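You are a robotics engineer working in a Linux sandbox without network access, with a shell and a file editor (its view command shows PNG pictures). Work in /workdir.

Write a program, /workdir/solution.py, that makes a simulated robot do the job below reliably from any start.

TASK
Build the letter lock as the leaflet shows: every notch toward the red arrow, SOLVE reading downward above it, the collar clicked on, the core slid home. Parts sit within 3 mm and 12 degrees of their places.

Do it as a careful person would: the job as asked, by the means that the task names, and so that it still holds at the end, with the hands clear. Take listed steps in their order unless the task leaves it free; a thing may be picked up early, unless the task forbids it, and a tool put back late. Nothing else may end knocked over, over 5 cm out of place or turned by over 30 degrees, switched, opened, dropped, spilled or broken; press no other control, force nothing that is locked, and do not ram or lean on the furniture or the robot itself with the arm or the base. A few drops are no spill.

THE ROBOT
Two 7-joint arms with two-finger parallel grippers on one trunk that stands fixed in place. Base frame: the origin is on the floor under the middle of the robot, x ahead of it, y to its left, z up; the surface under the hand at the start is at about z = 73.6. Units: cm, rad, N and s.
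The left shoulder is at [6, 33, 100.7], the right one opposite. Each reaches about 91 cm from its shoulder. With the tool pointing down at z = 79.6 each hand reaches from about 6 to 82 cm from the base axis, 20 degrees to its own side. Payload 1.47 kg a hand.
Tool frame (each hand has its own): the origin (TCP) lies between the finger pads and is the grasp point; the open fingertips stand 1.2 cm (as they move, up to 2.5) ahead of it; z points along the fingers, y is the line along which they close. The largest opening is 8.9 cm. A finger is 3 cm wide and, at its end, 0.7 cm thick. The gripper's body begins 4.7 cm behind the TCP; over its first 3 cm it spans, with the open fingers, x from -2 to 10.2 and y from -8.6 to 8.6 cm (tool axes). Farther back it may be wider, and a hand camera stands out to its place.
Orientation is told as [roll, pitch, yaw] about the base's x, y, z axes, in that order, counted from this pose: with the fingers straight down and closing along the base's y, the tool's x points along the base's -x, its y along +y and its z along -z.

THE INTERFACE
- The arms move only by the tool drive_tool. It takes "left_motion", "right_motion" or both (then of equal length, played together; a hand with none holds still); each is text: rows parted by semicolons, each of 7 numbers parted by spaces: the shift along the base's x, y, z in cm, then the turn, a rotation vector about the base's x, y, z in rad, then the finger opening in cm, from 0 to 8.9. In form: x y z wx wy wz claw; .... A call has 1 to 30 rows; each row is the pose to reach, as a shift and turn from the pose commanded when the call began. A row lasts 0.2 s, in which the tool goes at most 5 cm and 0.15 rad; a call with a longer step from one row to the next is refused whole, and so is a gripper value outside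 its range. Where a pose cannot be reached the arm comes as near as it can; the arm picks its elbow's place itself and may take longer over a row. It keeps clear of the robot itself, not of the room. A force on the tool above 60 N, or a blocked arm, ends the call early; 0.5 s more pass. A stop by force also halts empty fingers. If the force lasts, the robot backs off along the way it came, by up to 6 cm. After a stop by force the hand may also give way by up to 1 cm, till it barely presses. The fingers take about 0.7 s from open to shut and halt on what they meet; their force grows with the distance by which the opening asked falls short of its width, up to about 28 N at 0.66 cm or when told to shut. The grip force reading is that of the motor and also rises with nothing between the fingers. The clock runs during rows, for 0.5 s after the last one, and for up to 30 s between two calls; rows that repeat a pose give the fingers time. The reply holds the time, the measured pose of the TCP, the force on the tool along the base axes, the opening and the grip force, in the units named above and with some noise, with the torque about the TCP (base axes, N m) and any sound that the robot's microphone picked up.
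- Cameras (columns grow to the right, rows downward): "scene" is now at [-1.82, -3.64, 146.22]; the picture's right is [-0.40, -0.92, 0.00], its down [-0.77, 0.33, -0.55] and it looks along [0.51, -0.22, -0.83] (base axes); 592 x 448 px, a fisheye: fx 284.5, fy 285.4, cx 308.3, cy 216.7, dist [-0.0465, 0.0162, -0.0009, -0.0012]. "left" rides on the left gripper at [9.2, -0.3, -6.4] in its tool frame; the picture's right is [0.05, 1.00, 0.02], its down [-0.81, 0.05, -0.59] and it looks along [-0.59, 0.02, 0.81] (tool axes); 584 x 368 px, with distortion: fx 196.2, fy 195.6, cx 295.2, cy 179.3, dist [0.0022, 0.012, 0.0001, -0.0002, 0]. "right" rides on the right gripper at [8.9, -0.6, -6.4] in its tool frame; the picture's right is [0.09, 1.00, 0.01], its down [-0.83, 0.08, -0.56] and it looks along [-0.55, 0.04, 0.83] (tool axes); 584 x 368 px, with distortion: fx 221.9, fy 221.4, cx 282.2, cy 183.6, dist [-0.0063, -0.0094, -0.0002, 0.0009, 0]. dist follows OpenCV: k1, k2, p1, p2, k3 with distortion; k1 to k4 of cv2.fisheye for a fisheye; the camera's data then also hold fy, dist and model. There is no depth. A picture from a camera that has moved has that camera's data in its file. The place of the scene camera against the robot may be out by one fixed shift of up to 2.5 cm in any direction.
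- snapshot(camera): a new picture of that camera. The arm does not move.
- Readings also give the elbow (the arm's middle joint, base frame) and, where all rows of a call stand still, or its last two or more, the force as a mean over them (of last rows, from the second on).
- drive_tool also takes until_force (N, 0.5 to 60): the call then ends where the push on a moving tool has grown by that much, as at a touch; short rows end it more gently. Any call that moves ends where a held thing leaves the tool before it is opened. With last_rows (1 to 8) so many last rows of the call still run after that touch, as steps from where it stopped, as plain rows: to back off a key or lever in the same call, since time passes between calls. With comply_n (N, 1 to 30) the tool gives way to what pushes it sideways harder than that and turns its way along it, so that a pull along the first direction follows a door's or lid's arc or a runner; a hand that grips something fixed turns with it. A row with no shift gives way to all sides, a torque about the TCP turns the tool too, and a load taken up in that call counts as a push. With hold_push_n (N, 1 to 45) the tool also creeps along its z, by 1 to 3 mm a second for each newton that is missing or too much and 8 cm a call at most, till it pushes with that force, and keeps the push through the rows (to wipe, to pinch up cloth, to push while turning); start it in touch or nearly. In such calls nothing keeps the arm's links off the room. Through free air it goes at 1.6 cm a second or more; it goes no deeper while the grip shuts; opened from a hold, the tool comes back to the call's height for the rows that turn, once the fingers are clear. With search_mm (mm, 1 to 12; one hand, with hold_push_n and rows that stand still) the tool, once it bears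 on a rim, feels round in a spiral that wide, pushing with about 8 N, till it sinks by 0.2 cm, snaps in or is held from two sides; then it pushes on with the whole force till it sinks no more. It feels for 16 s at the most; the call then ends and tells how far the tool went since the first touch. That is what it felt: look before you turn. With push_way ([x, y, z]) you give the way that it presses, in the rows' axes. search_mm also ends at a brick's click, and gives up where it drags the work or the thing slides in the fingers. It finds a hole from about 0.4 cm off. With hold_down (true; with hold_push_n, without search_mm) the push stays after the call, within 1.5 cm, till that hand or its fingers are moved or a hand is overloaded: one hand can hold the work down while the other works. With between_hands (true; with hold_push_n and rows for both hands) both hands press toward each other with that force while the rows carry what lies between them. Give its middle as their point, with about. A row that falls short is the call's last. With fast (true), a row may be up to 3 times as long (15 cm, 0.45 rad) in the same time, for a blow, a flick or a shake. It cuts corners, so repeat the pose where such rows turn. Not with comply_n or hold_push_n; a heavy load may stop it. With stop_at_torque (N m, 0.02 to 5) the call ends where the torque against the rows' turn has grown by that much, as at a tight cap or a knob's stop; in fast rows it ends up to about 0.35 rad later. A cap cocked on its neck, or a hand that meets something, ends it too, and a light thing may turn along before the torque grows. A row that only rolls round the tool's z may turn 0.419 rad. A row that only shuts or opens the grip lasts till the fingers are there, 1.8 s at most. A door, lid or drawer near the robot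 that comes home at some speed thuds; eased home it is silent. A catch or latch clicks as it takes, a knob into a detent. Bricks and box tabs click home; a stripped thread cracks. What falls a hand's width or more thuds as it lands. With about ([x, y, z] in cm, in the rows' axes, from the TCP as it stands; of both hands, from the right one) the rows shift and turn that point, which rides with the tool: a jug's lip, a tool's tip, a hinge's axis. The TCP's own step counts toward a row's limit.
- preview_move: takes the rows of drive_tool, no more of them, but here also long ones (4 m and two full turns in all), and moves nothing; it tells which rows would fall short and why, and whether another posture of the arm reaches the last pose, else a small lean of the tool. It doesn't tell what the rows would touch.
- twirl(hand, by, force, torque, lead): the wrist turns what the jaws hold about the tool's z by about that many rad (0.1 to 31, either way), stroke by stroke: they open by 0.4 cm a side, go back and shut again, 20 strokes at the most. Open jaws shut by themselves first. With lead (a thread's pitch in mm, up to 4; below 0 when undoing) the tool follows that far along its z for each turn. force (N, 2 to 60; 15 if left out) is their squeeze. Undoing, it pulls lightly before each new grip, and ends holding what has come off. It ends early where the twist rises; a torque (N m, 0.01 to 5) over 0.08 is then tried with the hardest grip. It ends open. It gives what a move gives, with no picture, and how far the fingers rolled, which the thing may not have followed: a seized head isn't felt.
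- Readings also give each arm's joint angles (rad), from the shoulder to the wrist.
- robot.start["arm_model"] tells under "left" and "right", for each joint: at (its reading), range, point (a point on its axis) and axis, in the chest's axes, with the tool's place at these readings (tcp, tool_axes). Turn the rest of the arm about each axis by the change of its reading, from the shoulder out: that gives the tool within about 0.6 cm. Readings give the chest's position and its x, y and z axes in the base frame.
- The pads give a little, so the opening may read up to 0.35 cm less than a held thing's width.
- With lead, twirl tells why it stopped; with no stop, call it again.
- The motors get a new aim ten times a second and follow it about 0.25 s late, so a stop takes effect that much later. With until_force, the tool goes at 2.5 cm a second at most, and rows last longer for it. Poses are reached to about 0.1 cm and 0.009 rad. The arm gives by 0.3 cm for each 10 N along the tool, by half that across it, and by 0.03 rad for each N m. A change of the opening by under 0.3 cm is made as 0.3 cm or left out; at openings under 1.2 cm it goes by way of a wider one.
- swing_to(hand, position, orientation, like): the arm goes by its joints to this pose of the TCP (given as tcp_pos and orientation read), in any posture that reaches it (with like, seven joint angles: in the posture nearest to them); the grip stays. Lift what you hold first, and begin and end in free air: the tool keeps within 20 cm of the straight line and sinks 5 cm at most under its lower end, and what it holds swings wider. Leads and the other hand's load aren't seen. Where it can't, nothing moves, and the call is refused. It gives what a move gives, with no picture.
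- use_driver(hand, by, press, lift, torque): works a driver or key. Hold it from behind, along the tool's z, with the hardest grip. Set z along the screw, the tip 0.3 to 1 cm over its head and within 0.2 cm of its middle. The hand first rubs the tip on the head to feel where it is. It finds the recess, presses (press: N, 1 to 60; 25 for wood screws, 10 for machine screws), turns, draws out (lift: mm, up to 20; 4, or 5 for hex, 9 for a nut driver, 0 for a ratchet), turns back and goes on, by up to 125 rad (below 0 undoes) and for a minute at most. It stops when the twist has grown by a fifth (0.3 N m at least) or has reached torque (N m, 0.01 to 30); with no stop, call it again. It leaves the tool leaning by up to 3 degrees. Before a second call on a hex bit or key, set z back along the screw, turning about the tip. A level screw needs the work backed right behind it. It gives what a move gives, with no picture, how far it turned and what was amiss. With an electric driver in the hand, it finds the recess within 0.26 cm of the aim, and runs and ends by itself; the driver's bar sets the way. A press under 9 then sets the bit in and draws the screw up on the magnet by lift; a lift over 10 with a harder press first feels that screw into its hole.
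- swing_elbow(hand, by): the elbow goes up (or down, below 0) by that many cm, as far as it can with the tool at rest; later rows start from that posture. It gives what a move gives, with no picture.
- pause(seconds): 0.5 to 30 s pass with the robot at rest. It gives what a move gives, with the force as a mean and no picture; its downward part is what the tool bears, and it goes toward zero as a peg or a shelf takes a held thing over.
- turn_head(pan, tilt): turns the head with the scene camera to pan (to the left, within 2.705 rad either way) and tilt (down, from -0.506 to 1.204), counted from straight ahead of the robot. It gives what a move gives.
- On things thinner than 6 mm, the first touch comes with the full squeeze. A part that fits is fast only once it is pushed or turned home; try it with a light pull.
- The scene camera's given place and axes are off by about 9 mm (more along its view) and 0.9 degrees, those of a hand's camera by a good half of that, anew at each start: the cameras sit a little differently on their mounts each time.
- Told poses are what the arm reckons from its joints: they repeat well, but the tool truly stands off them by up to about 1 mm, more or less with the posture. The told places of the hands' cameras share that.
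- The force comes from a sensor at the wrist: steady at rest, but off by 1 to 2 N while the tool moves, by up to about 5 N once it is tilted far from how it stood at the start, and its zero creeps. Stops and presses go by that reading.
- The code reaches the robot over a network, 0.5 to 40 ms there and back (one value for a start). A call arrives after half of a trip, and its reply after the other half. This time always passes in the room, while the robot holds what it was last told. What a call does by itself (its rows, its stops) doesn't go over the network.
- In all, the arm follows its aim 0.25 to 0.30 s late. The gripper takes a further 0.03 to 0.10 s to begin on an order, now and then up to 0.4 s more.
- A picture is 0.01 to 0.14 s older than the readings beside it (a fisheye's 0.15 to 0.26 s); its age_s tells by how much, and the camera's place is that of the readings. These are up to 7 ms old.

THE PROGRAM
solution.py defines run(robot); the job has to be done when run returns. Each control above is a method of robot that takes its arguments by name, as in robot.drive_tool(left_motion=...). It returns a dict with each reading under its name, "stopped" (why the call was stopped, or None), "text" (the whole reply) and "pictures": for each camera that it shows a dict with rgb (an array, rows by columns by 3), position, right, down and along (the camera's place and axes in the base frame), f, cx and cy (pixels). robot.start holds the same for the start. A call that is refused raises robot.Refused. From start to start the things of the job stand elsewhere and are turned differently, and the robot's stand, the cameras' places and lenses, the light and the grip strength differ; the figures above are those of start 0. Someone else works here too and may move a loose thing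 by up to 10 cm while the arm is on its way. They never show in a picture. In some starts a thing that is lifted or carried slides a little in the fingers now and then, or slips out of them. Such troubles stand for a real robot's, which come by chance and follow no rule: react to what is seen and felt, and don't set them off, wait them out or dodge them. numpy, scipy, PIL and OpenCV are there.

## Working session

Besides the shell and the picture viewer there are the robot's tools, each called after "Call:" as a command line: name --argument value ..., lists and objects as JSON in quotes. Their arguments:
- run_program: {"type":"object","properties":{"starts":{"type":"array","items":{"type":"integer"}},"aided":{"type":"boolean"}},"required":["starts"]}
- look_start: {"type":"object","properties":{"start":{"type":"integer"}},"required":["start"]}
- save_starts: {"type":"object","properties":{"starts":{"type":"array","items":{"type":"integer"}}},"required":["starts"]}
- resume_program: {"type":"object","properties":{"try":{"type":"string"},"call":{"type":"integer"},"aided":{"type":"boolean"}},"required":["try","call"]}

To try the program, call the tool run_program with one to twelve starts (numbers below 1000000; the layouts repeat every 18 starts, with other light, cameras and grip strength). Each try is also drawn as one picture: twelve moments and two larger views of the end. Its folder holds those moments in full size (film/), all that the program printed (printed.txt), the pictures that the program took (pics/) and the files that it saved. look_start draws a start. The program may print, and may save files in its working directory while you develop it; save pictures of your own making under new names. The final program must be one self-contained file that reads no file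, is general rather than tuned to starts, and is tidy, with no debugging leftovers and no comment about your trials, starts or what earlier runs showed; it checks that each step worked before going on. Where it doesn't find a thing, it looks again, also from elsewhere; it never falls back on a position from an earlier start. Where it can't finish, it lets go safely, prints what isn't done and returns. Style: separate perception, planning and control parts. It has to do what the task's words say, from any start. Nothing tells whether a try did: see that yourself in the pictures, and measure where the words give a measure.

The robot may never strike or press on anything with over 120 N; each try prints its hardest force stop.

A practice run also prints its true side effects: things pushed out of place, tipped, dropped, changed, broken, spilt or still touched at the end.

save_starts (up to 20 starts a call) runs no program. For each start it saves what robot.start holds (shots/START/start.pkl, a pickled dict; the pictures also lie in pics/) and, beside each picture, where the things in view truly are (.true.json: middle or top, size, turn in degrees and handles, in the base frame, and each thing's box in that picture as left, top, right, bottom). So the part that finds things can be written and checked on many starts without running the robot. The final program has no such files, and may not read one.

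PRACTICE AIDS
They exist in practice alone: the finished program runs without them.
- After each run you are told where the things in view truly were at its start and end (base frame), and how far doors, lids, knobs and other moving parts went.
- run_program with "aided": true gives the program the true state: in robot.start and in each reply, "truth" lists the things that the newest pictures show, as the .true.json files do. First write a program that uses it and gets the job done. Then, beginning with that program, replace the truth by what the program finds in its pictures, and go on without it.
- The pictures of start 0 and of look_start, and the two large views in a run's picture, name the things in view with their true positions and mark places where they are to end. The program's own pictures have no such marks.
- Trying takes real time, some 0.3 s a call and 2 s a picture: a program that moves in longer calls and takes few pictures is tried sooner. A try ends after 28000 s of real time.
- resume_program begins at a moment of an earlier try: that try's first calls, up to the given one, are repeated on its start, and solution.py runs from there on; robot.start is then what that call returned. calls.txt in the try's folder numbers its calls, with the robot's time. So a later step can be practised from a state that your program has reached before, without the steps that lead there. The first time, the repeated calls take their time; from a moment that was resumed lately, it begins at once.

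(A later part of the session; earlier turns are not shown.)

```bash
cd /workdir && cat src/25_plan_view.py src/27_find.py
```

```text
class PlanView:
    """The pictures laid onto a piece of a plane: x runs down the rows, y along the columns."""

    def __init__(self, pictures, plane, half, per_cm):
        self.plane, self.per_cm, self.half = plane, per_cm, np.ceil(half)
        x, y = (np.arange(-h, h) + 0.5 for h in self.half)
        grid = plane.outward(np.stack(np.meshgrid(x, y, [0.0], indexing="ij"), -1)[:, :, 0])
        self.size, self.layers = (len(x) * per_cm, len(y) * per_cm), []
        for picture in pictures:
            rays = picture.pose.p - grid
            detail = np.maximum(rays @ plane.R[:, 2], 0) / np.linalg.norm(rays, axis=-1) ** 3
            weight = 1000 * detail * picture.shows(grid)
            if weight.any():
                pixels = self.enlarged(np.clip(picture.project(grid), -1e4, 1e4))
                image = cv2.remap(picture.rgb, pixels, None, cv2.INTER_CUBIC, borderMode=cv2.BORDER_REPLICATE)
                self.layers.append((np.maximum(image, 0), self.enlarged(weight)[..., None]))

    def enlarged(self, coarse):
        return cv2.resize(coarse.astype(np.float32), self.size[::-1])

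    def blend(self, feature):
        """The mean of a feature over the pictures, where near and square-on ones count most."""
        total, weights = 0 * feature(np.ones((*self.size, 3), np.float32)), 1e-3
        for image, weight in self.layers:
            total, weights = total + weight * feature(image), weights + weight
        return total / weights

    def scan(self, image, stencil, spins, count=1, scale=1.0):
        """The best places for a stencil, as (score, pose).  stencil(spin) gives points and values."""
        scores = []
        for spin in spins:
            points, values = stencil(spin)
            cells = np.rint((points @ about_z(spin).T)[:, :2] * scale * self.per_cm).astype(int)
            middle = np.abs(cells).max(0)
            kernel = np.zeros((*(2 * middle + 1), image.shape[2]), np.float32)
            np.add.at(kernel, tuple((cells + middle).T), values)
            scores.append(sum(cv2.filter2D(image[..., i], -1, kernel[..., i], borderType=cv2.BORDER_REPLICATE)
                              for i in range(image.shape[2])))
        best, which = np.max(scores, axis=0), np.argmax(scores, axis=0)
        return [(best[cell], self.plane @ Pose([*(np.add(cell, 0.5) / self.per_cm - self.half), 0],
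                                               about_z(spins[which[cell]])))
                for cell in peaks(best, 3 * self.per_cm, count)]


def peaks(scores, apart, count):
    """The cells of the highest local maxima."""
    cells = np.argwhere(scores == cv2.dilate(scores, np.ones((apart, apart), np.uint8)))
    return [tuple(cell) for cell in cells[np.argsort(-scores[tuple(cells.T)])[:count]]]


def greenness(image):
    return np.clip(np.log((image[..., 1:2] + 12) / (image[..., :1] + 12)), -0.4, 0.4)


def blueness(image):
    return np.log((image[..., 2:] + 12) / (image[..., :1] + 12))


def patch_stencil(inner, outer):
    """Weighs a rectangle (x0, x1, y0, y1) against what lies round it within a larger one."""
    x, y = (v.ravel() for v in np.meshgrid(np.arange(*outer[:2], 0.3), np.arange(*outer[2:], 0.3)))
    inside = (x > inner[0]) & (x < inner[1]) & (y > inner[2]) & (y < inner[3])
    return lambda spin: (np.c_[x, y, 0 * x], (inside / inside.sum() - ~inside / (~inside).sum())[:, None])


def nearest(pictures, body, count):
    """The pictures that show the body best."""
    points = body.outward(body.shape.points[::len(body.shape.points) // 25])
    return sorted(pictures, key=lambda picture: picture.shows(points) @ (
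        -1 / ((points - picture.pose.p) ** 2).sum(1)))[:count]


def best_of(bodies, pictures, around=()):
    return max(bodies, key=lambda body: support(body, pictures, around))


def find_board(pictures, level):
    """The green board, roughly, if its top lies near this level."""
    view = PlanView(pictures, Pose([52, 0, level]), (50, 90), 1)
    image, found = view.blend(greenness), []
    for scale in (0.9, 0.95, 1.0):
        x, y = BOARD_HALF * scale - 0.4
        stencil = patch_stencil((-x, x, -y, y), (-x - 4, x + 4, -y - 4, y + 4))
        score, pose = view.scan(image, stencil, np.radians(np.arange(-40, 41, 1.5)))[0]
        found.append((score, Body(BOARD, pose, scale)))
    score, board = max(found, key=lambda entry: entry[0])
    return board if score > 0.15 else None


def find_stand(pictures, board):
    """The stand, roughly: the one large patch on the board that is not green."""
    view = PlanView(pictures, board.pose.raised(1.5), BOARD_HALF * board.scale + 1, 2)
    stencil = patch_stencil((-6, 6, -6, 6), (-8.5, 8.5, -8.5, 8.5))
    pose = view.scan(-view.blend(greenness), stencil, np.radians(np.arange(0, 90, 4)))[0][1]
    stand = Body(STAND, pose.raised(-1.5), board.scale)
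    trials = []
    for quarter in range(4):
        turned = stand.at(stand.pose.spun(quarter * np.pi / 2))
        fits = [(search(turned, [picture], play(1.3, 1.0, 0.01, 0.12)), picture)
                for picture in nearest(pictures, stand, 4)]
        trials.append((sum(support(body, [picture]) for body, picture in fits), fits[0][0]))
    pose = max(trials, key=lambda trial: trial[0])[1].pose
    return stand.at(Pose([*pose.p[:2], board.pose.p[2]], about_z(pose.yaw)))


def calibrate(bodies, pictures, reaches):
    """Fits bodies that stand level on the board together with the places of the hand cameras.

    The bodies share their height and scale.  Each picture may be off a little on its own.
    """
    mounts = pictures[0].mounts
    first_body, first_picture = 14, 14 + 3 * len(bodies)
    freedom = np.r_[np.tile([0.4] * 3 + [0.008] * 3, 2), 1.0, 0.03, np.tile([1.0, 1.0, 0.1], len(bodies)),
                    np.tile([0.03] * 3 + [0.001] * 3, len(pictures))]
    for reach in reaches:
        rates, matches = [], []
        for (i, body), (j, picture) in product(enumerate(bodies), enumerate(pictures)):
            outline = Outline(body, picture)
            if outline.weights.sum() < 25:
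                continue
            if reach < 3:
                matches.append(outline.match(reach))
            else:
                found = search(body, [picture], reach * play(0.15, 0.12, 0.001, 0.05 / body.shape.radius))
                pixels = picture.project(found.outward(outline.model))
                matches.append((((pixels - outline.pixels) * outline.normals).sum(1),
                                outline.weights * np.maximum(picture.edges_across(pixels, outline.normals), 0)))
            rows, of_camera = np.zeros((len(outline.model), len(freedom))), -outline.rates_about(picture.pose)[:, :6]
            for start, block in ((6 * HANDS.index(picture.camera), of_camera), (12, outline.rates[:, [2, 6]]),
                                 (first_body + 3 * i, outline.rates[:, [0, 1, 5]]), (first_picture + 6 * j, of_camera)):
                rows[:, start:start + block.shape[1]] = block
            rates.append(rows * freedom)
        moved = np.zeros(len(freedom))
        moved[:12] = np.concatenate([mounts[hand].twist for hand in HANDS])
        step = freedom * robust_step(np.vstack(rates), *np.hstack(matches), reach, moved / freedom)
        for hand, twist in zip(HANDS, step[:12].reshape(2, 6)):
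            mounts[hand] = mounts[hand].nudged(twist)
        bodies = [changed(body, np.array([x, y, step[12], 0, 0, spin, step[13]]))
                  for body, (x, y, spin) in zip(bodies, step[first_body:first_picture].reshape(-1, 3))]
    return bodies


def edginess(image):
    return edge_maps(image, 1.0, 1.3)[1]


def rim_stencil(shape):
    """Weighs the edges of the shape's top face."""
    top = shape.points[:, 2] > shape.height - 0.01
    shares = np.linalg.norm(shape.tangents[top], axis=1, keepdims=True)
    normals = shape.faces[top, 0]
    return lambda spin: (shape.points[top], doubled((normals @ about_z(spin).T)[:, 1::-1]) * shares / shares.sum())


def resting_planes(board):
    """Where a part can lie: on the board, on the table, or aslant on the board's edge."""
    half, drop = BOARD_HALF * board.scale, BOARD_HEIGHT * board.scale
    planes = [(board.pose, half + 3.5), (board.pose.raised(-drop), half + 16)]
    for quarter, slope in product(range(4), (0.3, 0.39, 0.48, 0.57)):
        out, along = np.roll(half, quarter)
        edge = board.pose.spun(quarter * np.pi / 2) @ Pose([out, 0, 0], turn([0, slope, 0]))
        planes.append((edge @ Pose([drop / np.sin(slope) - 2.6, 0, 0]), np.array([4.0, along + 4])))
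    return planes


def loose_play(body):
    """A part that lies level can only be off within its plane."""
    return play(0.25, 0.3, 0.15, 0.12) if body.pose.tilt > 0.1 else play(0.25, 0.03, 0.003, 0.12)


def orient(body, pictures, around=()):
    """Turns the body to where its notch, or its row of pegs, shows."""
    if body.shape is RING:
        return body
    spins = np.linspace(0, 2 * np.pi, body.shape.sides or 48, endpoint=False)
    return max((body.at(body.pose.spun(spin)) for spin in spins), key=lambda turned: merit(turned, pictures, around))


def greyness(body, pictures, board):
    """How blue against red the part's top is, with the felt beside it to cancel the colour cast."""
    top = body.outward(np.insert(circle(2.3), 2, body.shape.height, axis=1))
    felt = board.outward([(x, y, 0) for x in range(-15, 16, 2) for y in range(-39, 40, 2)])

    def tint(picture, points):
        colours = picture.colours(points[picture.shows(points)]) + 5
        return np.median(np.log(colours[:, 2] / colours[:, 0]))

    return np.mean([tint(picture, top) - tint(picture, felt) for picture in nearest(pictures, body, 3)
                    if picture.shows(top).any() and picture.shows(felt).any()] or [-np.inf])


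def find_parts(shapes, pictures, board, around, centre=None, radius=None):
    """The flat parts of these shapes that the pictures show, within the radius if one is given."""
    hints = []
    for (plane, half), height in product(resting_planes(board), {round(2.6 * s.height) / 2.6 for s in shapes}):
        low, high = -half, half
        if radius:
            middle = plane.inward(centre)[:2]
            low, high = np.maximum(low, middle - radius - 3.5), np.minimum(high, middle + radius + 3.5)
        if np.any(high - low < 7):
            continue
        view = PlanView(pictures, plane @ Pose([*(low + high) / 2, height * board.scale]), (high - low) / 2, 7)
        edges = view.blend(edginess)
        for shape in (shape for shape in shapes if abs(shape.height - height) < 0.2):
            spins = np.arange(0, SIXTH, 0.105) if shape.sides else [0.0]
            hints += [(score, Body(shape, pose @ Pose(-height * board.scale * UP), board.scale))
                      for score, pose in view.scan(edges, rim_stencil(shape), spins, 12, board.scale) if score > 0.17]
    hints.sort(key=lambda hint: -hint[0])
    found = []
    for score, body in hints:
        if any(score < 0.7 * rival and other.pose.distance_to(body.pose) < 3 for rival, other in hints):
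            continue
        views = nearest(pictures, body, 3)
        body = fit(body, views, loose_play(body), around)
        found.append((support(body, views, around), body, views))
    parts = []
    for share, body, views in sorted(found, key=lambda entry: -entry[0]):
        if share > SEEN and all(body.pose.distance_to(other.pose) > 3.5 for other in parts):
            parts.append(refine(orient(body, views, around), views, loose_play(body), around))
    return parts


def column_votes(picture, feet, radius, height):
    """How well both sides of an upright column show, for each of these places of its foot."""
    bearing, dip = np.meshgrid(np.arange(-3.4, 3.4, 0.0025), np.arange(0, 1.5, 0.015))
    rays = np.dstack([np.cos(bearing), np.sin(bearing), -np.tan(dip)])
    pixels = picture.project(picture.pose.p + rays)
    normals = unit(np.gradient(pixels, axis=0)[..., ::-1] * [1, -1])
    summed = np.cumsum(picture.edges_across(pixels, normals), axis=0, dtype=np.float32)[..., None]
    x, y, z = np.moveaxis(feet - picture.pose.p, -1, 0)
    distance = np.hypot(x, y) + 1e-3
    top, foot = (np.clip(np.arctan2(-z - level, distance), 0, 1.45) / 0.015 for level in (height, 0))
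    sides = [(np.arctan2(y, x) + side * radius / distance + 3.4) / 0.0025 for side in (1, -1)]
    votes = [sample(summed, np.dstack([side, foot])) - sample(summed, np.dstack([side, top])) for side in sides]
    return np.clip(np.array(votes)[..., 0] / (foot - top + 5), 0, None).prod(0) ** 0.5


def standing_hints(pictures, board):
    """Poses in which the core might stand upright, on the board or beside it."""
    half = BOARD_HALF * board.scale
    x, y = np.meshgrid(*(np.arange(-h - 14, h + 14, 0.125) for h in half))
    beside = (np.abs(x) > half[0]) | (np.abs(y) > half[1])
    feet = board.pose.outward(np.dstack([x, y, -BOARD_HEIGHT * board.scale * beside]))
    votes = sum(column_votes(picture, feet, SHAFT_RADIUS * board.scale, SHAFT * board.scale) for picture in pictures)
    return [Pose(feet[cell]) for cell in peaks(votes, 16, 6)]


def ruddiness(image):
    """How much redder narrow things are than what lies round them."""
    red = cv2.blur(np.maximum(np.log((image[..., 0] + 5) / (image[..., 1] + 5)), 0.2), (3, 3))
    narrow = cv2.morphologyEx(red, cv2.MORPH_TOPHAT, cv2.getStructuringElement(cv2.MORPH_ELLIPSE, (15, 15)))
    return np.minimum(narrow, 0.25)[..., None]


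def toppled_hints(pictures, board, leaflet):
    """Poses in which the core might lie, or lean from the board's edge against the leaflet."""
    planes = [(board.pose.raised(height), BOARD_HALF + 14) for height in (0.0, 1.3, 2.6)]
    edge = Pose(board.outward([BOARD_HALF[0] + 0.6, 0, -0.6]), board.pose.R)
    planes += [(edge @ Pose(R=turn([0, -slope, 0])) @ Pose([6, board.pose.inward(leaflet.p)[1], 0]), (14, 26))
               for slope in (0.4, 0.6, 0.8, 1.0)]
    stencil, found = patch_stencil((-6.3, 6.3, -1, 1), (-9, 9, -3, 3)), []
    for plane, half in planes:
        view = PlanView(pictures, plane, half, 3)
        found += view.scan(view.blend(ruddiness), stencil, np.radians(np.arange(0, 180, 5)), 3)
    lying = Pose([-CORE.height / 2 * board.scale, 0, 0], turn([0, np.pi / 2, 0]))
    return [pose.spun(spin) @ lying for score, pose in sorted(found, key=lambda entry: -entry[0])[:4] for spin in (0, np.pi)]


def find_core(hints, freedom, pictures, stand):
    """The core at whichever of these rough poses the pictures bear out."""
    for pose in hints:
        core = Body(CORE, pose, stand.scale)
        views = nearest(pictures, core, 4)
        core = fit(core, views, freedom, [stand])
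        if core.pose.distance_to(stand.pose) > 5 and support(core, views, [stand]) > SEEN / 2:
            core = fit(orient(core, views[:3], [stand]), views, loose_play(core), [stand])
            if all(support(body, views, [stand]) > SEEN for body in (core, replace(core, shape=CORE_HEAD))):
                return core
    return None


def find_leaflet(pictures, board):
    """The middle of the leaflet's lower edge, behind the board, with x pointing backward."""
    behind = Pose([BOARD_HALF[0] * board.scale + 14, 0, 0.5 - BOARD_HEIGHT])
    view = PlanView(pictures, board.pose @ behind, (13, 45), 2)
    x, y = np.meshgrid([-1.5, -1, -0.5, 0.5, 1, 1.5], np.arange(-20.5, 20.5, 0.25))
    stencil = np.c_[x.ravel(), y.ravel(), 0 * x.ravel()], np.sign(x).reshape(-1, 1)
    return view.scan(view.blend(blueness), lambda spin: stencil, np.radians(np.arange(-24, 25, 1)))[0][1].raised(-0.5)


def find_box(pictures, board):
    """The middle of the rim of the cardboard box beside the board."""
    view = PlanView(pictures, board.pose @ Pose([22, BOARD_HALF[1] * board.scale + 16, 5.5]), (28, 20), 3)
    return max((view.scan(view.blend(edginess), rim_stencil(BOX_RIM), [0.0], 1, scale)[0]
                for scale in (0.94, 0.97, 1.0, 1.03, 1.06)), key=lambda entry: entry[0])[1]
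```

```bash
cd /workdir && cat src/28_letters.py src/30_bench.py src/40_kin.py src/45_room.py
```

```text
# The letters as pen strokes (0.1 mm), in their order round a ring: counterclockwise from its x.
GLYPHS = {"A": [[(-17, -46), (-8, 43), (8, 43), (17, -46)], [(-12, -24), (12, -24)]],
          "E": [[(12, 43), (-12, 43), (-12, -43), (12, -43)], [(-12, 2), (10, 2)]],
          "L": [[(-8, 45), (-8, -43), (14, -43)]],
          "O": [[(0, 43), (-14, 35), (-14, -35), (0, -43), (14, -35), (14, 35), (0, 43)]],
          "S": [[(14, 28), (11, 41), (-9, 42), (-14, 20), (14, -12), (13, -40), (-10, -42), (-15, -24)]],
          "V": [[(-16, 46), (-6, -43), (6, -43), (16, 46)]]}


def glyph(letter):
    """The letter's ink on the middle of a ring's face."""
    strokes = [np.int32(line) * np.int32([1, -1]) + 60 for line in GLYPHS[letter]]
    ink = cv2.polylines(np.zeros((121, 121), np.float32), strokes, False, 1, 18)
    return cv2.resize(ink, (40, 40), interpolation=cv2.INTER_AREA)


def letter_scores(ring, picture, around=()):
    """For each face of the ring, how well it looks like each letter; larger views count more."""
    across, up = np.meshgrid(np.linspace(-0.585, 0.585, 40), np.linspace(0.465, -0.465, 32))
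    patch = np.dstack([np.full_like(up, RING.width / 2), across, up + RING.height / 2])
    scores = np.zeros((6, 6))
    for face in range(6):
        points = ring.outward(patch @ about_z(face * SIXTH).T)
        corners = points[::31, ::39].reshape(-1, 3)
        sides = picture.project(corners[1:3]) - picture.project(corners[0])
        area = np.linalg.det(sides)
        if area < 15 or not picture.shows(corners).all() or any(b.hides(corners, picture.pose.p).any() for b in around):
            continue
        blur_down, blur_across = 25 * np.linalg.norm(sides, axis=1) / area
        grey = picture.colours(points).mean(-1)
        ink = 1 - grey / (grey[:, [0, 2, -3, -1]].mean(1, keepdims=True) + 1)
        for i, letter in enumerate(GLYPHS):
            model = cv2.GaussianBlur(glyph(letter), (0, 0), blur_across, sigmaY=blur_down,
                                     borderType=cv2.BORDER_CONSTANT)[4:-4, 2:-2]
            scores[face, i] = area / 50 * cv2.matchTemplate(ink, model, cv2.TM_CCOEFF_NORMED).max()
    return scores


def read_ring(ring, pictures, around=(), margin=0.0):
    """The ring with its x turned to the first letter, and which way up it is, where the letters are clear."""
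    totals = []
    for pose in (ring.pose, ring.pose @ Pose(ring.height * UP, turn([np.pi, 0, 0]))):
        scores = sum(letter_scores(ring.at(pose), picture, around) for picture in pictures)
        totals.append([np.trace(np.roll(scores, -face, axis=0)) for face in range(6)])
    margin and note("  letters", np.round(np.array(totals).ravel(), 1))  # dev
    totals = np.array(totals) + margin * (np.arange(6) == 0)
    totals[int(ring.upside_down)] += 0.1
    way_up, face = np.unravel_index(totals.argmax(), totals.shape)
    return replace(ring, pose=ring.pose.spun(face * SIXTH), upside_down=bool(way_up))


def read_collar(collar, pictures):
    """The collar, which is upside down if its red arrow does not show."""
    top = collar.outward(np.insert(circle(2.3), 2, COLLAR.height, axis=1))
    colours = np.array([picture.colours(top) for picture in pictures]) + 5
    redness = np.log(colours[..., 0] / colours[..., 1])
    note("  red", (redness.max(1) - np.median(redness, axis=1)).max())  # dev
    return replace(collar, upside_down=bool((redness.max(1) - np.median(redness, axis=1)).max() < 0.18))


@dataclass
class Bench:
    """What is known about the things on the table."""

    board: Body
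    stand: Body
    leaflet: Pose
    box: Pose
    loose: list = field(default_factory=list)
    mounted: list = field(default_factory=list)  # placed in the stand's frame

    @property
    def scale(self):
        return self.board.scale

    @property
    def lock(self):
        """The stand and everything on it."""
        return [self.stand, *(part.at(self.stand.pose @ part.pose) for part in self.mounted)]

    @property
    def lock_top(self):
        """As much of the lock as can hide the next part."""
        return [self.stand, *self.lock[1:][-2:]]

    def lying(self, *shapes):
        return [part for part in self.loose if part.shape in shapes]

    def hiding(self, shape):
        """The things that are tall enough to hide a part of this shape."""
        return [self.stand, *(self.lying(CORE) if shape is not CORE else [])]

    def level_of(self, part):
        return self.stand.inward(part.pose.p)[2]

    def threaded(self, part):
        x, y, z = self.stand.inward(part.pose.p)
        return np.hypot(x, y) < POST_RADIUS and z < POST_TOP - 0.4


def find_bench(pictures):
    """Finds the fixed things, the stand and the parts, and calibrates the hand cameras on them."""
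    board = find_board(pictures, ROUGH_LEVEL)
    if not board:
        raise Trouble("the board is not to be seen")
    board, stand = calibrate([board, find_stand(pictures, board)], pictures, (8, 4, 2, 1))
    if min(support(body, pictures) for body in (board, stand)) < SEEN:
        raise Trouble("the stand is not to be seen")
    bench = Bench(board, stand, find_leaflet(pictures, board), find_box(pictures, board))
    loose = find_loose(pictures, bench)
    on_board = [part for part in loose if part.pose.tilt < 0.05 and abs(board.inward(part.pose.p)[2]) < 0.3]
    levelled = [part.at(Pose([*part.pose.p[:2], board.pose.p[2]], about_z(part.pose.yaw))) for part in on_board]
    bench.board, bench.stand, *levelled = calibrate([board, stand, *levelled], pictures, (1.5, 0.8))
    bench.loose = levelled + [replace(part, scale=bench.scale) for part in loose if part not in on_board]
    return bench


def find_any_core(pictures, bench):
    return (find_core(standing_hints(pictures, bench.board), play(0.15), pictures, bench.stand)
            or find_core(toppled_hints(pictures, bench.board, bench.leaflet), play(0.8, 0.5, 0.1), pictures, bench.stand))


def find_loose(pictures, bench):
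    """All the parts that lie about.  Of the round ones, the greyest is the collar."""
    cores = [core for core in [find_any_core(pictures, bench)] if core]
    around = [bench.stand, *cores]
    parts = [part for part in find_parts([SPACER, TUMBLER, RING, COLLAR], pictures, bench.board, around)
             if not bench.threaded(part)]
    discs = sorted((part for part in parts if not part.shape.sides), key=lambda part: greyness(part, pictures, bench.board))
    return [*cores, *(part for part in parts if part.shape is TUMBLER),
            *(read_ring(part, pictures, around) for part in parts if part.shape is RING),
            *(replace(part, shape=COLLAR if part is discs[-1] else SPACER) for part in discs)]


def measure_stand(pictures, bench, guess, around=()):
    """The stand near the guessed pose, or None.  The base tells its turn best, the post its place."""
    around = [*around, *replace(bench, stand=guess).lock[1:]]
    stand = fit(guess, pictures, play(0.3, spin=0.01), around)
    stand = stand.at(refine(replace(stand, shape=POST), pictures, play(0.15), around).pose)
    note("  stand", stand.pose.p[:2], stand.pose.p[:2] - bench.stand.pose.p[:2], wrap(stand.pose.yaw - bench.stand.pose.yaw), support(stand, pictures, around))  # dev
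    return stand if support(stand, pictures, around) > SEEN else None


def review_bench(pictures, bench):
    """Finds the stand and the loose parts anew."""
    moved = find_stand(pictures, bench.board)
    moved = fit(moved, nearest(pictures, moved, 4), play(0.6, spin=0.1), replace(bench, stand=moved).lock[1:])
    guess = best_of([bench.stand, moved], pictures)
    stand = measure_stand(nearest(pictures, guess, 4), bench, guess)
    if not stand:
        raise Trouble("the stand is not to be seen")
    bench.stand = stand
    bench.loose = find_loose(pictures, bench)


def check_turn(part, pictures, freedom, around=()):
    """The part turned anew if its notch, pegs or letters clearly say so, and which way up it is."""
    if part.shape is RING:
        return read_ring(part, pictures, around, margin=0.15)
    turned = fit(orient(part, pictures, around), pictures, freedom, around)
    part = turned if merit(turned, pictures, around) > 1.03 * merit(part, pictures, around) else part
    return read_collar(part, pictures) if part.shape is COLLAR else part


def measure_loose(part, picture, bench):
    """A loose part from close by, with its notch or letters read anew; None if it is gone."""
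    pictures, around = [picture], bench.hiding(part.shape)
    seen = fit(part, pictures, loose_play(part), around)
    if part.shape is not CORE and support(seen, pictures, around) < SURE:
        others = find_parts([part.shape], pictures, bench.board, around, part.pose.p, 2.0)
        seen = best_of([seen, *(other for other in others if other.pose.distance_to(part.pose) < 3)], pictures, around)
    seen = check_turn(seen, pictures, loose_play(seen), around)
    note("  seen", (part.pose.inverse() @ seen.pose).twist, support(seen, pictures, around))  # dev
    show(picture, [seen], around)  # dev
    return seen if support(seen, pictures, around) > SEEN else None


def measure_held(part, tool, picture, bench):
    """The part between the fingers, where it may have slid, tipped or turned; None if it is gone."""
    pictures, around, freedom = [picture], bench.lock_top, play(0.25, 0.2, 0.04, 0.06)
    seen = fit(part, pictures, freedom, around)
    if support(seen, pictures, around) < (SEEN if part.shape is CORE else SURE):
        pads = tool @ Pose([0, 0, 1.7])
        slips = [pads @ Pose([x, 0, z], turn([0, tip, 0])) @ pads.inverse()
                 for x, z in ((0, 0), (0.6, 0), (-0.6, 0), (0, 0.6)) for tip in np.linspace(-0.42, 0.42, 13)]
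        seen = best_of([fit(part.at(slip @ part.pose), pictures, freedom, around) for slip in slips], pictures, around)
        seen = fit(seen, pictures, freedom, around)
    seen = check_turn(seen, pictures, freedom, around)
    note("  held", (part.pose.inverse() @ seen.pose).twist, support(seen, pictures, around))  # dev
    show(picture, [seen])  # dev
    return seen if support(seen, pictures, around) > 0.7 * SEEN else None


def measure_threaded(part, slide, picture, bench):
    """A part on the post: at the seat where it should be, or caught up to slide above it."""
    pictures, around, freedom = [picture], bench.lock_top, play(0.1, 0.15, 0.02, 0.12)
    seated = fit(part, pictures, freedom, around)
    guesses = [part.pose.raised(height) for height in np.arange(0.4, slide + 0.3, 0.4)]
    guesses += [part.pose.spun(spin) for spin in (-0.4, -0.2, 0.2, 0.4) if part.shape.sides]
    rival = best_of([seated, *(fit(part.at(pose), pictures, freedom, around) for pose in guesses)], pictures, around)
    seen = rival if support(rival, pictures, around) > support(seated, pictures, around) + 0.08 else seated
    note("  placed", (part.pose.inverse() @ seen.pose).twist, support(seen, pictures, around), support(rival, pictures, around))  # dev
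    show(picture, [seen, *around])  # dev
    return seen if support(seen, pictures, around) > SEEN else None


# ======================================================================================
# Planning
# ======================================================================================

@dataclass
class Step:
    """One part's place: the height of its underside on the stand, and its turn against the arrow."""

    name: str
    shape: Shape
    level: float
    spin: float = 0.0

    def pose(self, stand, level):
        return stand.pose @ Pose(level * stand.scale * UP, about_z(self.spin))

    def part(self, stand):
        return Body(self.shape, self.pose(stand, self.level), stand.scale)

    def is_met_by(self, part, stand):
        """A ring has to face the arrow closely, since it holds its tumbler's notch in line."""
        off = self.pose(stand, self.level).inverse() @ part.pose
        return off.p[2] < 0.3 and off.tilt < 0.08 and abs(off.yaw) < (0.07 if self.shape is RING else 0.2)


def leaflet_steps():
    steps = []
    for layer, letter in enumerate(reversed(WORD)):
        level = FLANGE_TOP + layer * LAYER
        steps += [Step(f"spacer {layer + 1}", SPACER, level),
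                  Step(f"tumbler {layer + 1}", TUMBLER, level + SPACER.height),
                  Step(f"ring {letter}", RING, level + SPACER.height, -SIXTH * list(GLYPHS).index(letter))]
    return [*steps, Step("collar", COLLAR, COLLAR_LEVEL), Step("core", CORE, FLANGE_TOP)]


class Kinematics:
    """One arm's chain of joints."""

    def __init__(self, start, hand):
        model = start["arm_model"][hand]
        chest = Pose(start["chest position"], np.array(start["chest axes"], float).T)
        self.zero = np.array(model["at"])
        self.low, self.high = np.array(model["range"]).T
        self.points = chest.outward(model["point"])
        self.axes = unit(np.array(model["axis"]) @ chest.R.T)
        self.tool = chest @ Pose(model["tcp"], np.array(model["tool_axes"]).T)

    def forward(self, joints):
        """The tool's pose, and a point on each joint's axis with that axis."""
        turns = turn(self.axes * (joints - self.zero)[:, None])
        R, p = np.eye(3), np.zeros(3)
        points, axes = np.empty((7, 3)), np.empty((7, 3))
        for i, point in enumerate(self.points):
            points[i], axes[i] = R @ point + p, R @ self.axes[i]
            R = R @ turns[i]
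            p = points[i] - R @ point
        return Pose(p, R) @ self.tool, points, axes

    def solve(self, goal, joints, free=(1, 1, 1, 1, 1, 1, 1)):
        """The joint angles near the given ones that bring the tool to the goal, or None."""
        joints = np.array(joints, float)
        for _ in range(25):
            tool, points, axes = self.forward(joints)
            miss = np.r_[(goal.p - tool.p) / 30, cv2.Rodrigues(goal.R @ tool.R.T)[0].ravel()]
            if np.abs(miss).max() < 2e-3:
                return joints
            rates = np.vstack([np.cross(axes, tool.p - points).T / 30, axes.T]) * free
            step = rates.T @ np.linalg.solve(rates @ rates.T + 1e-3 * np.eye(6), miss)
            joints += step * min(1.0, 0.5 / np.abs(step).max())
        return None

    def within_limits(self, joints, spare):
        return joints is not None and np.all((joints > self.low + spare) & (joints < self.high - spare))

    def wrist_turn(self, tool):
        """How far the tool is turned from the middle of its range (camera facing the shoulder)."""
        x, y, _ = self.points[0] - tool.outward([0, 0, -24.7])
        return wrap(tool_angles(tool.R)[0] - np.arctan2(y, x))

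    def posture(self, tool, spare=0.15):
        """The joint angles for this tool pose with the elbow straight up, or None."""
        x, y, _ = tool.outward([0, 0, -24.7]) - self.points[0]
        sense = np.sign(self.axes[0, 2])
        guess = [sense * np.arctan2(y, x), 0, 0, 1.9, 0, 1.1, -sense * self.wrist_turn(tool)]
        joints = self.solve(tool, guess, free=(1, 1, 0.3, 1, 1, 1, 1))
        return joints if self.within_limits(joints, spare) else None

    def track(self, path, joints, spare=0.03):
        """The joint angles along the path, or None if the arm cannot follow it."""
        postures = []
        for tool in path:
            joints = self.solve(tool, joints)
            if not self.within_limits(joints, spare):
                return None
            postures.append(joints)
        return postures

    def forearm_balls(self, joints):
        points = self.forward(joints)[1]
        return np.c_[np.linspace(points[3], points[5], 8), np.full(8, 6.0)]


@dataclass
class Block:
    """An obstacle: a box whose upright edges may be rounded off."""

    pose: Pose
    half: tuple
    rounding: float = 0.0

    def distance(self, points):
        beyond = np.abs(self.pose.inward(points)) - self.half
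        aside = (np.linalg.norm(np.maximum(beyond[:, :2], 0), axis=1)
                 + np.minimum(beyond[:, :2].max(1), 0) - self.rounding)
        above = beyond[:, 2]
        return np.hypot(np.maximum(aside, 0), np.maximum(above, 0)) + np.minimum(np.maximum(aside, above), 0)


def column(pose, radius, height):
    return Block(pose @ Pose(height / 2 * UP), (0, 0, height / 2), radius)


def clearance(balls, blocks):
    return min(((block.distance(balls[:, :3]) - balls[:, 3]).min() for block in blocks), default=np.inf)


def lowest(balls):
    return (balls[:, 2] - balls[:, 3]).min()


def hand_balls(tool, gap, load=None):
    """The hand with its camera, wrist and load (placed in the tool's frame), as x, y, z, radius."""
    tip, half = finger_reach(gap), gap / 2
    balls = [(9.7, 0, -7.4, 2.2), (6, 0, -10, 1.2), (0, 0, -6.9, 2.2), (0, 0, -13.5, 4.2),
             (0, 0, -19, 4.8), (0, 0, -24.7, 5.0)]
    for side in (1, -1):
        balls += [(x, side * (half + 0.35), tip - back, 0.36)
                  for x in (-1.25, -0.6, 0, 0.6, 1.25) for back in (0.3, 1.2, 2.4)]
        balls += [(0, side * (half + 1.0), tip - 4.8, 1.5), (0, side * (half + 2.3), -5.0, 1.6),
                  (0, side * (half + 2.7), -7.5, 1.6), (0, side * 3, -6.9, 2.2), (0, side * 2, -10, 3.2),
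                  (side * 1.7, 0, -5.0, 0.35)]
    if load:
        radius = load.shape.radius
        balls += [(*load.outward((radius - 0.5) * heading(i * SIXTH) + z * UP), 0.5)
                  for i in range(6) for z in np.arange(0.5, load.shape.height, 2.0)]
    balls = np.array(balls)
    return np.c_[tool.outward(balls[:, :3]), balls[:, 3]]


def stroke(start, goal, step=3.0):
    """Tool poses along the straight way to the goal, close enough together for one row each."""
    first = tool_angles(start.R)
    change = wrap(tool_angles(goal.R) - first)
    count = int(max(start.distance_to(goal) / step, np.abs(change).sum() / 0.14)) + 1
    return [Pose(start.p + share * (goal.p - start.p), tool_axes(*(first + share * change)))
            for share in np.arange(1, count + 1) / count]
```

```bash
cd /workdir && cat src/50_planner.py src/60_control.py
```

```text
ABOVE_POST = POST_TOP + 3.5
HOVER, TIP_GAP = 4.5, 0.1
TOPPLING_LEAN = -1.41


def ground_blocks(bench):
    board, scale = bench.board, bench.scale
    return [Block(board.pose.raised(-BOARD_HEIGHT * scale - 10.15), (200, 200, 10)),
            Block(board.pose.raised(-5.15), (*BOARD_HALF * scale, 5))]


def thing_blocks(bench, without=None):
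    """The wall and everything on the table but the post, each with some room to spare."""
    board, scale = bench.board, bench.scale
    blocks = [Block(board.pose @ Pose([0, -BOARD_HALF[1] * scale - 39, 0]), (200, 20, 200)),
              Block(bench.leaflet @ Pose(R=turn([0, 0.49, 0])) @ Pose([6, 0, 15]), (6.2, 21.7, 16)),
              Block(bench.box, (15.5, 10, 2)), Block(bench.box, (11, 8, 6)),
              Block(bench.stand.pose, scale * np.array([6.15, 6.65, BASE_TOP])),
              column(board.pose @ Pose(CUP_PLACE * scale), 2.0, 3.2)]
    for part in bench.loose:
        if part is not without:
            spare = 0.8 if part.shape is CORE else 0.1
            blocks.append(column(part.pose, part.shape.radius * scale + spare, part.height + spare))
    return blocks


def post_blocks(bench):
    top = max([FLANGE_TOP, *(part.top[2] for part in bench.mounted)]) - 0.3
    return [column(bench.stand.pose, POST_RADIUS * bench.scale, POST_TOP * bench.scale),
            column(bench.stand.pose, RING.width / 2 * bench.scale, top)]


def resting_blocks(arm, board):
    """An arm that waits while the other one works, with the berth that the robot gives it."""
    tool, joints = rest_leg(arm, board)
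    shoulder, elbow, wrist = arm.chain.forward(joints)[1][1::2]
    balls = [*((point, 14) for point in np.linspace(shoulder - 20 * UP, elbow, 4)),
             *((point, 8) for point in np.linspace(elbow, wrist, 4)), *((tool.outward(-z * UP), 10) for z in (6, 20))]
    return [Block(Pose(point), (0, 0, radius), radius) for point, radius in [*balls, (shoulder, 14)]]


def grip_styles(shape):
    """Leans of the tool against the part, each with how far the lowest fingertip corner is off its middle."""
    if shape.sides:
        return [(0.0, 1.5), (0.25, 1.3), (-0.25, 1.3), (-0.45, 0.9), (0.54, 1.3), (-0.75, 0.2)]
    leans, rim = ((0.25, 0.5, 0.8, 1.1, 1.3), 1.0) if shape is CORE else ((0.2, 0.54, 0.75), 0.7)
    return [(0.0, 1.5), *((side * lean, rim * np.tan(np.pi / 4 - lean)) for lean in leans for side in (1, -1))]


def grip(part, yaw, lean, offset):
    """The tool's pose in the part's frame."""
    axes, side = tool_axes(yaw, lean), 1 if lean >= 0 else -1
    tip_level = SHAFT * part.scale + 0.2 if part.shape is CORE else TIP_GAP
    return Pose(tip_level * UP - side * offset * heading(yaw) - axes @ [side * 1.5, 0, finger_reach(part.width)], axes)


def release_level(part, held_by, level):
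    """How far down the post, toward this level, the hand can take the part without meeting the post."""
    balls = hand_balls(held_by, WIDE_OPEN)
    level += max(-lowest(hand_balls(held_by, part.width)), 0)
    while part.shape is not CORE and level < POST_TOP and clearance(
            balls, [column(Pose(), POST_RADIUS * part.scale, (POST_TOP - level) * part.scale)]) < 0.25:
        level += 0.1
    return level


@dataclass
class Pick:
    """Which hand takes which part how, and how much wider than the part its fingers open."""

    part: Body
    hand: str
    held_by: Pose
    spread: float = 1.3

    @property
    def tool(self):
        return self.part.pose @ self.held_by

    @property
    def hover(self):
        if self.part.shape is CORE:
            return self.tool @ Pose(-HOVER * UP)
        return self.tool.shifted(HOVER * (self.part.pose.R[:, 2] if self.part.pose.tilt < 1 else UP))

    @property
    def turns_over(self):
        """Whether the part needs turning over, and this grip can tip it past its edge."""
        return self.part.upside_down and tool_angles(self.held_by.R)[1] > 0.45

    @property
    def opening(self):
        return self.part.width + self.spread

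    def set_down(self, place):
        """The same grip with the part at this place, or on its edge and about to topple onto it."""
        if self.turns_over:
            axes = tool_axes(0.0, TOPPLING_LEAN) @ self.held_by.R.T
            rim = self.part.at(Pose(R=axes)).outward(self.part.shape.points)
            place = place @ Pose([self.part.width / 2, 0, -rim[:, 2].min()], axes)
        elif self.part.shape is not CORE:
            place = place.raised(max(-lowest(hand_balls(self.held_by, self.part.width)), 0))
        return replace(self, part=self.part.at(place))


class Planner:
    """Finds grips and routes that are in reach and clear of everything."""

    def __init__(self, arms, bench):
        self.arms, self.bench = arms, bench
        self.resting = {hand: resting_blocks(arm, bench.board) for hand, arm in arms.items()}
        self.tried = []  # picks that have not got the present step done

    def blocks(self, hand, without=None):
        return [*ground_blocks(self.bench), *thing_blocks(self.bench, without), *self.resting[OTHER[hand]]]

    def trunk(self):
        return [Block(Pose(arm.chain.points[1]).raised(-12), (0, 0, 19), 8) for arm in self.arms.values()]

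    def room(self, hand, postures, gap, blocks, load=None):
        """The least clearance of hand and forearm in each of these postures."""
        chain = self.arms[hand].chain
        return np.array([min(clearance(hand_balls(tool, gap, load), blocks + self.trunk()),
                             clearance(chain.forearm_balls(joints), blocks)) for tool, joints in postures])

    def can_work(self, hand, first, last, gap, blocks):
        """Whether the hand can come to the first pose from above and go straight on to the last."""
        chain, path = self.arms[hand].chain, [first, *stroke(first, last)]
        if any(clearance(hand_balls(tool, gap), blocks) < 0 for tool in path[::-1]) or chain.posture(last) is None:
            return False
        for gate in self.gates(hand, first, gap):
            joints, whole = chain.posture(gate), stroke(gate, first) + path
            postures = joints is not None and chain.track(whole, joints, 0.1)
            if postures and self.room(hand, zip(whole, postures), gap, blocks).min() >= 0:
                return True
        return False

    def strain(self, hand, tool):
        """How awkward a pose is for the arm: stretched, cramped, tilted, or with the wrist wound up."""
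        chain = self.arms[hand].chain
        reach = np.linalg.norm(tool.outward([0, 0, -24.7]) - chain.points[1])
        return (max(reach - 52, 34 - reach, 0) / 12) ** 2 + (chain.wrist_turn(tool) / 2.7) ** 6 + 2 * (1 + tool.R[2, 2])

    def can_pick(self, pick, spare):
        """spare is the room that the camera and the gripper's body should have."""
        blocks = self.blocks(pick.hand, pick.part) + post_blocks(self.bench)
        balls = hand_balls(pick.tool, pick.opening)
        return (clearance(balls[balls[:, 3] > 1], blocks) >= spare
                and self.can_work(pick.hand, pick.hover, pick.tool, pick.opening, blocks))

    def can_mount(self, pick, step):
        """The camera has to see the post, and a ring's letters.  Only rings cannot slide down by themselves."""
        level = release_level(pick.part, pick.held_by, step.level)
        first, last = (step.pose(self.bench.stand, z) @ pick.held_by for z in (ABOVE_POST, level))
        least_lean, most_slide = (-0.35, 0.55) if step.shape is RING else (-0.9, 5.5)
        return (not pick.part.upside_down and least_lean < tool_angles(first.R)[1] < 0.7 and level - step.level < most_slide
                and self.can_work(pick.hand, first, last, pick.opening, self.blocks(pick.hand, pick.part)))

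    def ranked_picks(self, parts, step=None):
        """All ways to take one of the parts (and to mount it, if the step is given), easiest first."""
        options = []
        for part, (lean, offset) in ((part, style) for part in parts for style in grip_styles(part.shape)):
            slide = release_level(part, grip(part, 0, lean, offset), step.level) - step.level if step else 0
            style_cost = (4 if part.shape.sides else 7) * abs(lean) + (4 if part.shape is RING else 0.1) * slide + 3 * part.upside_down
            for hand, yaw in product(HANDS, np.linspace(0, 2 * np.pi, part.shape.sides or 24, endpoint=False)):
                pick = Pick(part, hand, grip(part, yaw + np.pi / 2, lean, offset))
                cost = style_cost + self.strain(hand, pick.tool)
                cost += self.strain(hand, step.pose(self.bench.stand, POST_TOP) @ pick.held_by) if step else 0
                cost += 3 * sum(old.hand == hand and old.held_by.angle_to(pick.held_by) < 0.3 for old in self.tried)
                options.append((cost, pick))
        return [pick for cost, pick in sorted(options, key=lambda option: option[0]) if cost < 25]

    def direct_pick(self, parts, step, spare=1.0, spread=1.3):
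        """The easiest way to take one of the parts and mount it, or turn it over, in one go; or None."""
        picks = (replace(pick, spread=spread) for pick in self.ranked_picks(parts, step))
        return next((pick for pick in picks if self.can_pick(pick, spare) and (pick.turns_over or self.can_mount(pick, step))), None)

    def stopover(self, pick, step=None):
        """The same grip with the part on a free spot of the board that is handy for the step, or None."""
        bench = self.bench
        spots = bench.board.outward([(x, y, 0) for x in range(-12, 11, 3) for y in range(-36, 37, 3)])
        room = np.min([block.distance(spots + UP) for block in thing_blocks(bench)], axis=0)
        costs = np.hypot(spots[:, 0] - 44, (spots[:, 1] - 8 * SIDE[pick.hand]) / 2) / 4 - np.minimum(room, 8)
        wanted_next = step and pick.part.shape is step.shape and not pick.turns_over
        for spot in [spots[i] for i in np.argsort(costs) if room[i] > 4.5][:15 if wanted_next else 60]:
            laid = [pick.set_down(Pose(spot, about_z(yaw))) for yaw in np.arange(12) * SIXTH / 2]
            for option in sorted(laid, key=lambda option: self.strain(pick.hand, option.tool))[:6 if wanted_next else 12]:
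                if self.can_pick(option, 0.5) and (not wanted_next or self.direct_pick([option.part], step)):
                    return option
        return None

    def next_pick(self, step):
        """A pick that mounts a part, or else one that brings it, or what is in its way, to a better spot."""
        parts = self.bench.lying(step.shape)
        parts = [part for part in parts if self.bench.threaded(part.at(part.pose.raised(-1)))] or parts
        neighbours = [other for other in self.bench.loose
                      if other not in parts and any(other.pose.distance_to(part.pose) < 13 for part in parts)]
        neighbours.sort(key=lambda other: min(other.pose.distance_to(part.pose) for part in parts))
        for group, (spare, spread) in product([parts, *([other] for other in neighbours)], ((1.0, 1.3), (0.3, 1.0), (0.0, 0.6))):
            direct = group is parts and self.direct_pick(parts, step, spare, spread)
            if direct:
                return direct
            picks = (replace(pick, spread=spread) for pick in self.ranked_picks(group))
            for pick in islice((pick for pick in picks if self.can_pick(pick, spare)), 3):
                if self.stopover(pick, step):
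                    return pick
        raise Trouble(f"no {step.shape.name} can be {'reached' if parts else 'found'}")

    def post_view(self, step):
        """A pick of nothing above the post, from which the hand's camera looks down on it."""
        part = Body(SPACER, step.pose(self.bench.stand, ABOVE_POST + step.shape.height), self.bench.scale)
        return self.ranked_picks([part])[0]

    def gates(self, hand, tool, gap, load=None):
        """Poses above this one that are high enough to swing to and from."""
        rise = max(self.bench.stand.top[2] + 3.2 - lowest(hand_balls(tool, gap, load)), 0)
        inward = unit((self.arms[hand].chain.points[0] - tool.p) * [1, 1, 0])
        return [tool.shifted(pull * inward + (rise + more) * UP)
                for pull, more in ((0, 0), (0, 4), (5, 0), (-5, 2), (6, 5), (11, 2), (14, 8))]

    def route(self, hand, goal):
        """Legs to the goal, each a pose with the posture to swing to, or with None to go straight."""
        arm, blocks = self.arms[hand], self.blocks(hand) + post_blocks(self.bench)
        chain, load = arm.chain, arm.load

        def roomy(postures, wanted):
            room = self.room(hand, postures, arm.gap, blocks, load)
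            return room.min() >= min(wanted, room[0] - 0.1, room[-1] - 0.1)

        def straight(start, joints, end, wanted):
            path = [start, *stroke(start, end, 2.0)]
            postures = joints is not None and chain.track(path, joints)
            return postures[-1] if postures and roomy(zip(path, postures), wanted) else None

        def can_swing(first, last, wanted):
            postures = np.linspace(first, last, int(np.abs(last - first).sum() / 0.08) + 2)
            path = [chain.forward(joints)[0] for joints in postures]
            places = np.array([tool.p for tool in path])
            astray = np.linalg.norm(places[:, None] - np.linspace(places[0], places[-1], 20), axis=-1).min(1).max()
            return astray < 18 and places[:, 2].min() > places[[0, -1], 2].min() - 4 and roomy(zip(path, postures), wanted)

        if (arm.aim.distance_to(goal) < 6 and arm.aim.angle_to(goal) < 0.4
                and straight(arm.aim, arm.joints, goal, 1.0) is not None):
            return [(goal, None)]
        for spare in (1.0, 0.0):
            exits = [(gate, straight(arm.aim, arm.joints, gate, spare)) for gate in self.gates(hand, arm.aim, arm.gap, load)]
            entries = [(gate, chain.posture(gate)) for gate in self.gates(hand, goal, arm.gap, load)]
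            exits = [leg for leg in exits if leg[1] is not None]
            entries = [leg for leg in entries if straight(*leg, goal, spare) is not None]
            for between, (i, j) in product(([], [rest_leg(arm, self.bench.board)]),
                                           sorted(np.ndindex(len(exits), len(entries)), key=sum)):
                legs = [exits[i], *between, entries[j]]
                if all(can_swing(first[1], last[1], spare + 1.5) for first, last in zip(legs, legs[1:])):
                    return [(exits[i][0], None), *legs[1:], (goal, None)]
        raise Trouble(f"there is no free way for the {hand} hand")


def rest_leg(arm, board=None):
    """Where a hand waits, with its posture: high over its own end of the board."""
    side = SIDE[arm.hand]
    tool = Pose([31, side * max(35, 40 + side * board.pose.p[1] if board else 0), 106], tool_axes(-side * 1.2))
    tool = tool.raised(0.5 * arm.load.height if arm.load else 0)
    return tool, arm.chain.posture(tool)


def survey_legs(arm, board, twist):
    """Poses, with their postures, from which a hand sees its half of the board."""
    legs, side = [], SIDE[arm.hand]
    for along, way, lean in ((42, -1, -0.35), (24, -1, -0.35), (20, -1, 0.35), (8, -1, -0.2), (2, 1, -0.35), (28, 1, -0.3)):
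        axes = tool_axes(board.pose.yaw + side * way * (np.pi / 2 + twist), lean)
        for back in range(0, 17, 4):
            x, y, _ = board.pose.outward([-back, side * (along + 15 * twist), 0]) - axes @ CAMERA_PLACE
            tool = Pose([x, y, board.pose.p[2] + 21.6 + (arm.load.height if arm.load else 0)], axes)
            joints = arm.chain.posture(tool)
            if joints is not None and joints[3] > 0.7:
                legs.append((tool, joints))
                break
    return [*legs, rest_leg(arm, board)]


# ======================================================================================
# Control
# ======================================================================================

TOUCH, BUMP = 4.0, 12.0


class Rig:
    """The robot, its latest readings, its cameras and what its microphone has heard."""

    def __init__(self, robot):
        self.robot, self.reading, self.sounds = robot, dict(robot.start), ""
        self.mounts = {camera: Pose() for camera in (*HANDS, "scene")}
        self.arms = {hand: Arm(self, hand) for hand in HANDS}

    def call(self, control, **arguments):
        try:
            reply = getattr(self.robot, control)(**arguments)
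        except self.robot.Refused as refusal:
            raise Trouble(f"{control} was refused: {refusal}") from None
        self.reading.update(reply)
        self.sounds += str(reply.get("heard", ""))
        record(self, control, arguments, reply)  # dev
        return reply

    def look(self, camera):
        self.call("pause", seconds=0.5)
        self.call("snapshot", camera=camera)
        return Picture(self.reading, camera, self.mounts)


class Arm:
    """One arm.  aim is the pose last commanded; load is the part it holds, in the tool's frame."""

    def __init__(self, rig, hand):
        self.rig, self.hand = rig, hand
        self.chain = Kinematics(rig.reading, hand)
        self.aim, self.opening, self.load = self.pose, WIDE_OPEN, None

    @property
    def pose(self):
        return tool_pose(self.rig.reading, self.hand)

    @property
    def joints(self):
        return np.array(self.rig.reading[f"{self.hand}_joint angles"])

    @property
    def gap(self):
        return self.rig.reading[f"{self.hand}_finger_gap"]

    @property
    def held(self):
        """The load where it now is."""
        return self.load.at(self.pose @ self.load.pose)

    @property
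    def grip(self):
        return Pick(self.held, self.hand, self.load.pose.inverse())

    def holding_at(self, pose):
        """The tool's pose that brings the load to this one."""
        return pose @ self.load.pose.inverse()

    def drive(self, path, **options):
        """Plays the poses as rows; tells why they were stopped, if they were."""
        for first in range(0, len(path), 20):
            start, poses = self.aim, path[first:first + 20]
            rows = [[*(pose.p - start.p), *Rotation.from_matrix(pose.R @ start.R.T).as_rotvec(), self.opening]
                    for pose in poses]
            motion = "; ".join(" ".join(f"{value:.4f}" for value in row) for row in rows)
            stopped = self.rig.call("drive_tool", **{f"{self.hand}_motion": motion}, **options)["stopped"]
            self.aim = poses[-1]
            if stopped:
                way = unit(self.aim.p - start.p)
                self.aim = self.aim.shifted(way * (way @ (self.pose.p - self.aim.p)))
                if "measured" in stopped or not self.near(self.aim, 0.3, 0.02):
                    self.aim = self.pose
                break
        self.check_grip()
        return stopped

    def near(self, goal, distance, angle):
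        return self.pose.distance_to(goal) < distance and self.pose.angle_to(goal) < angle

    def check_grip(self):
        if self.load and abs(self.gap - self.load.width) > 0.3:
            name, self.load = self.load.shape.name, None
            raise Trouble(f"the {name} is not between the fingers")

    def check_arrival(self, goal, stopped):
        arrived = self.near(goal, 0.6, 0.05)
        if not arrived:
            self.aim = self.pose
        self.check_grip()
        if not arrived:
            raise Trouble(f"the {self.hand} hand did not arrive ({stopped or 'out of reach'})")

    def move(self, goal, step=3.0, limit=None):
        """Goes straight to the goal through free air; limit is the force that ends the move."""
        self.check_arrival(goal, self.drive(stroke(self.aim, goal, step), **({"until_force": limit} if limit else {})))

    def swing(self, goal, joints):
        """Goes to the goal by the joints; by rows along the same way, if the robot refuses."""
        yaw, lean, roll = tool_angles(goal.R).tolist()
        try:
            stopped = self.rig.call("swing_to", hand=self.hand, position=goal.p.tolist(),
                                    orientation=[roll, -lean, yaw], like=joints.tolist())["stopped"]
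            self.aim = goal
        except Trouble:
            note("REFUSED", self.aim.p, tool_angles(self.aim.R), goal.p, tool_angles(goal.R), self.joints, joints)  # dev
            postures = np.linspace(self.joints, joints, int(np.abs(joints - self.joints).sum() / 0.05) + 2)
            stopped = self.drive([*(self.chain.forward(posture)[0] for posture in postures[1:]), goal], until_force=BUMP)
        self.check_arrival(goal, stopped)

    def travel(self, route):
        """Follows a route, and comes down gently in case something has been put in the way."""
        for goal, joints in route:
            if joints is not None:
                self.swing(goal, joints)
            elif goal.p[2] < self.aim.p[2] - 4:
                self.move(goal, step=1.0, limit=BUMP)
            elif self.aim.distance_to(goal) + self.aim.angle_to(goal) > 0.01:
                self.move(goal)

    def press_down(self, depth, force, step):
        """Goes down until the force is met; tells whether it was."""
        return depth > 0 and bool(self.drive(stroke(self.aim, self.aim.raised(-depth), step), until_force=force))

    def set_opening(self, opening):
        self.opening, self.load = float(np.clip(opening, 0, WIDE_OPEN)), None
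        self.drive([self.aim] * 2)

    def grasp(self, part):
        self.set_opening(part.width - 0.7)
        note("  gap", self.gap - part.width, "force", self.force, "grip", self.rig.reading[f"{self.hand}_gripper_force"])  # dev
        self.load = part.at(self.pose.inverse() @ part.pose)
        self.drive([self.aim])
```

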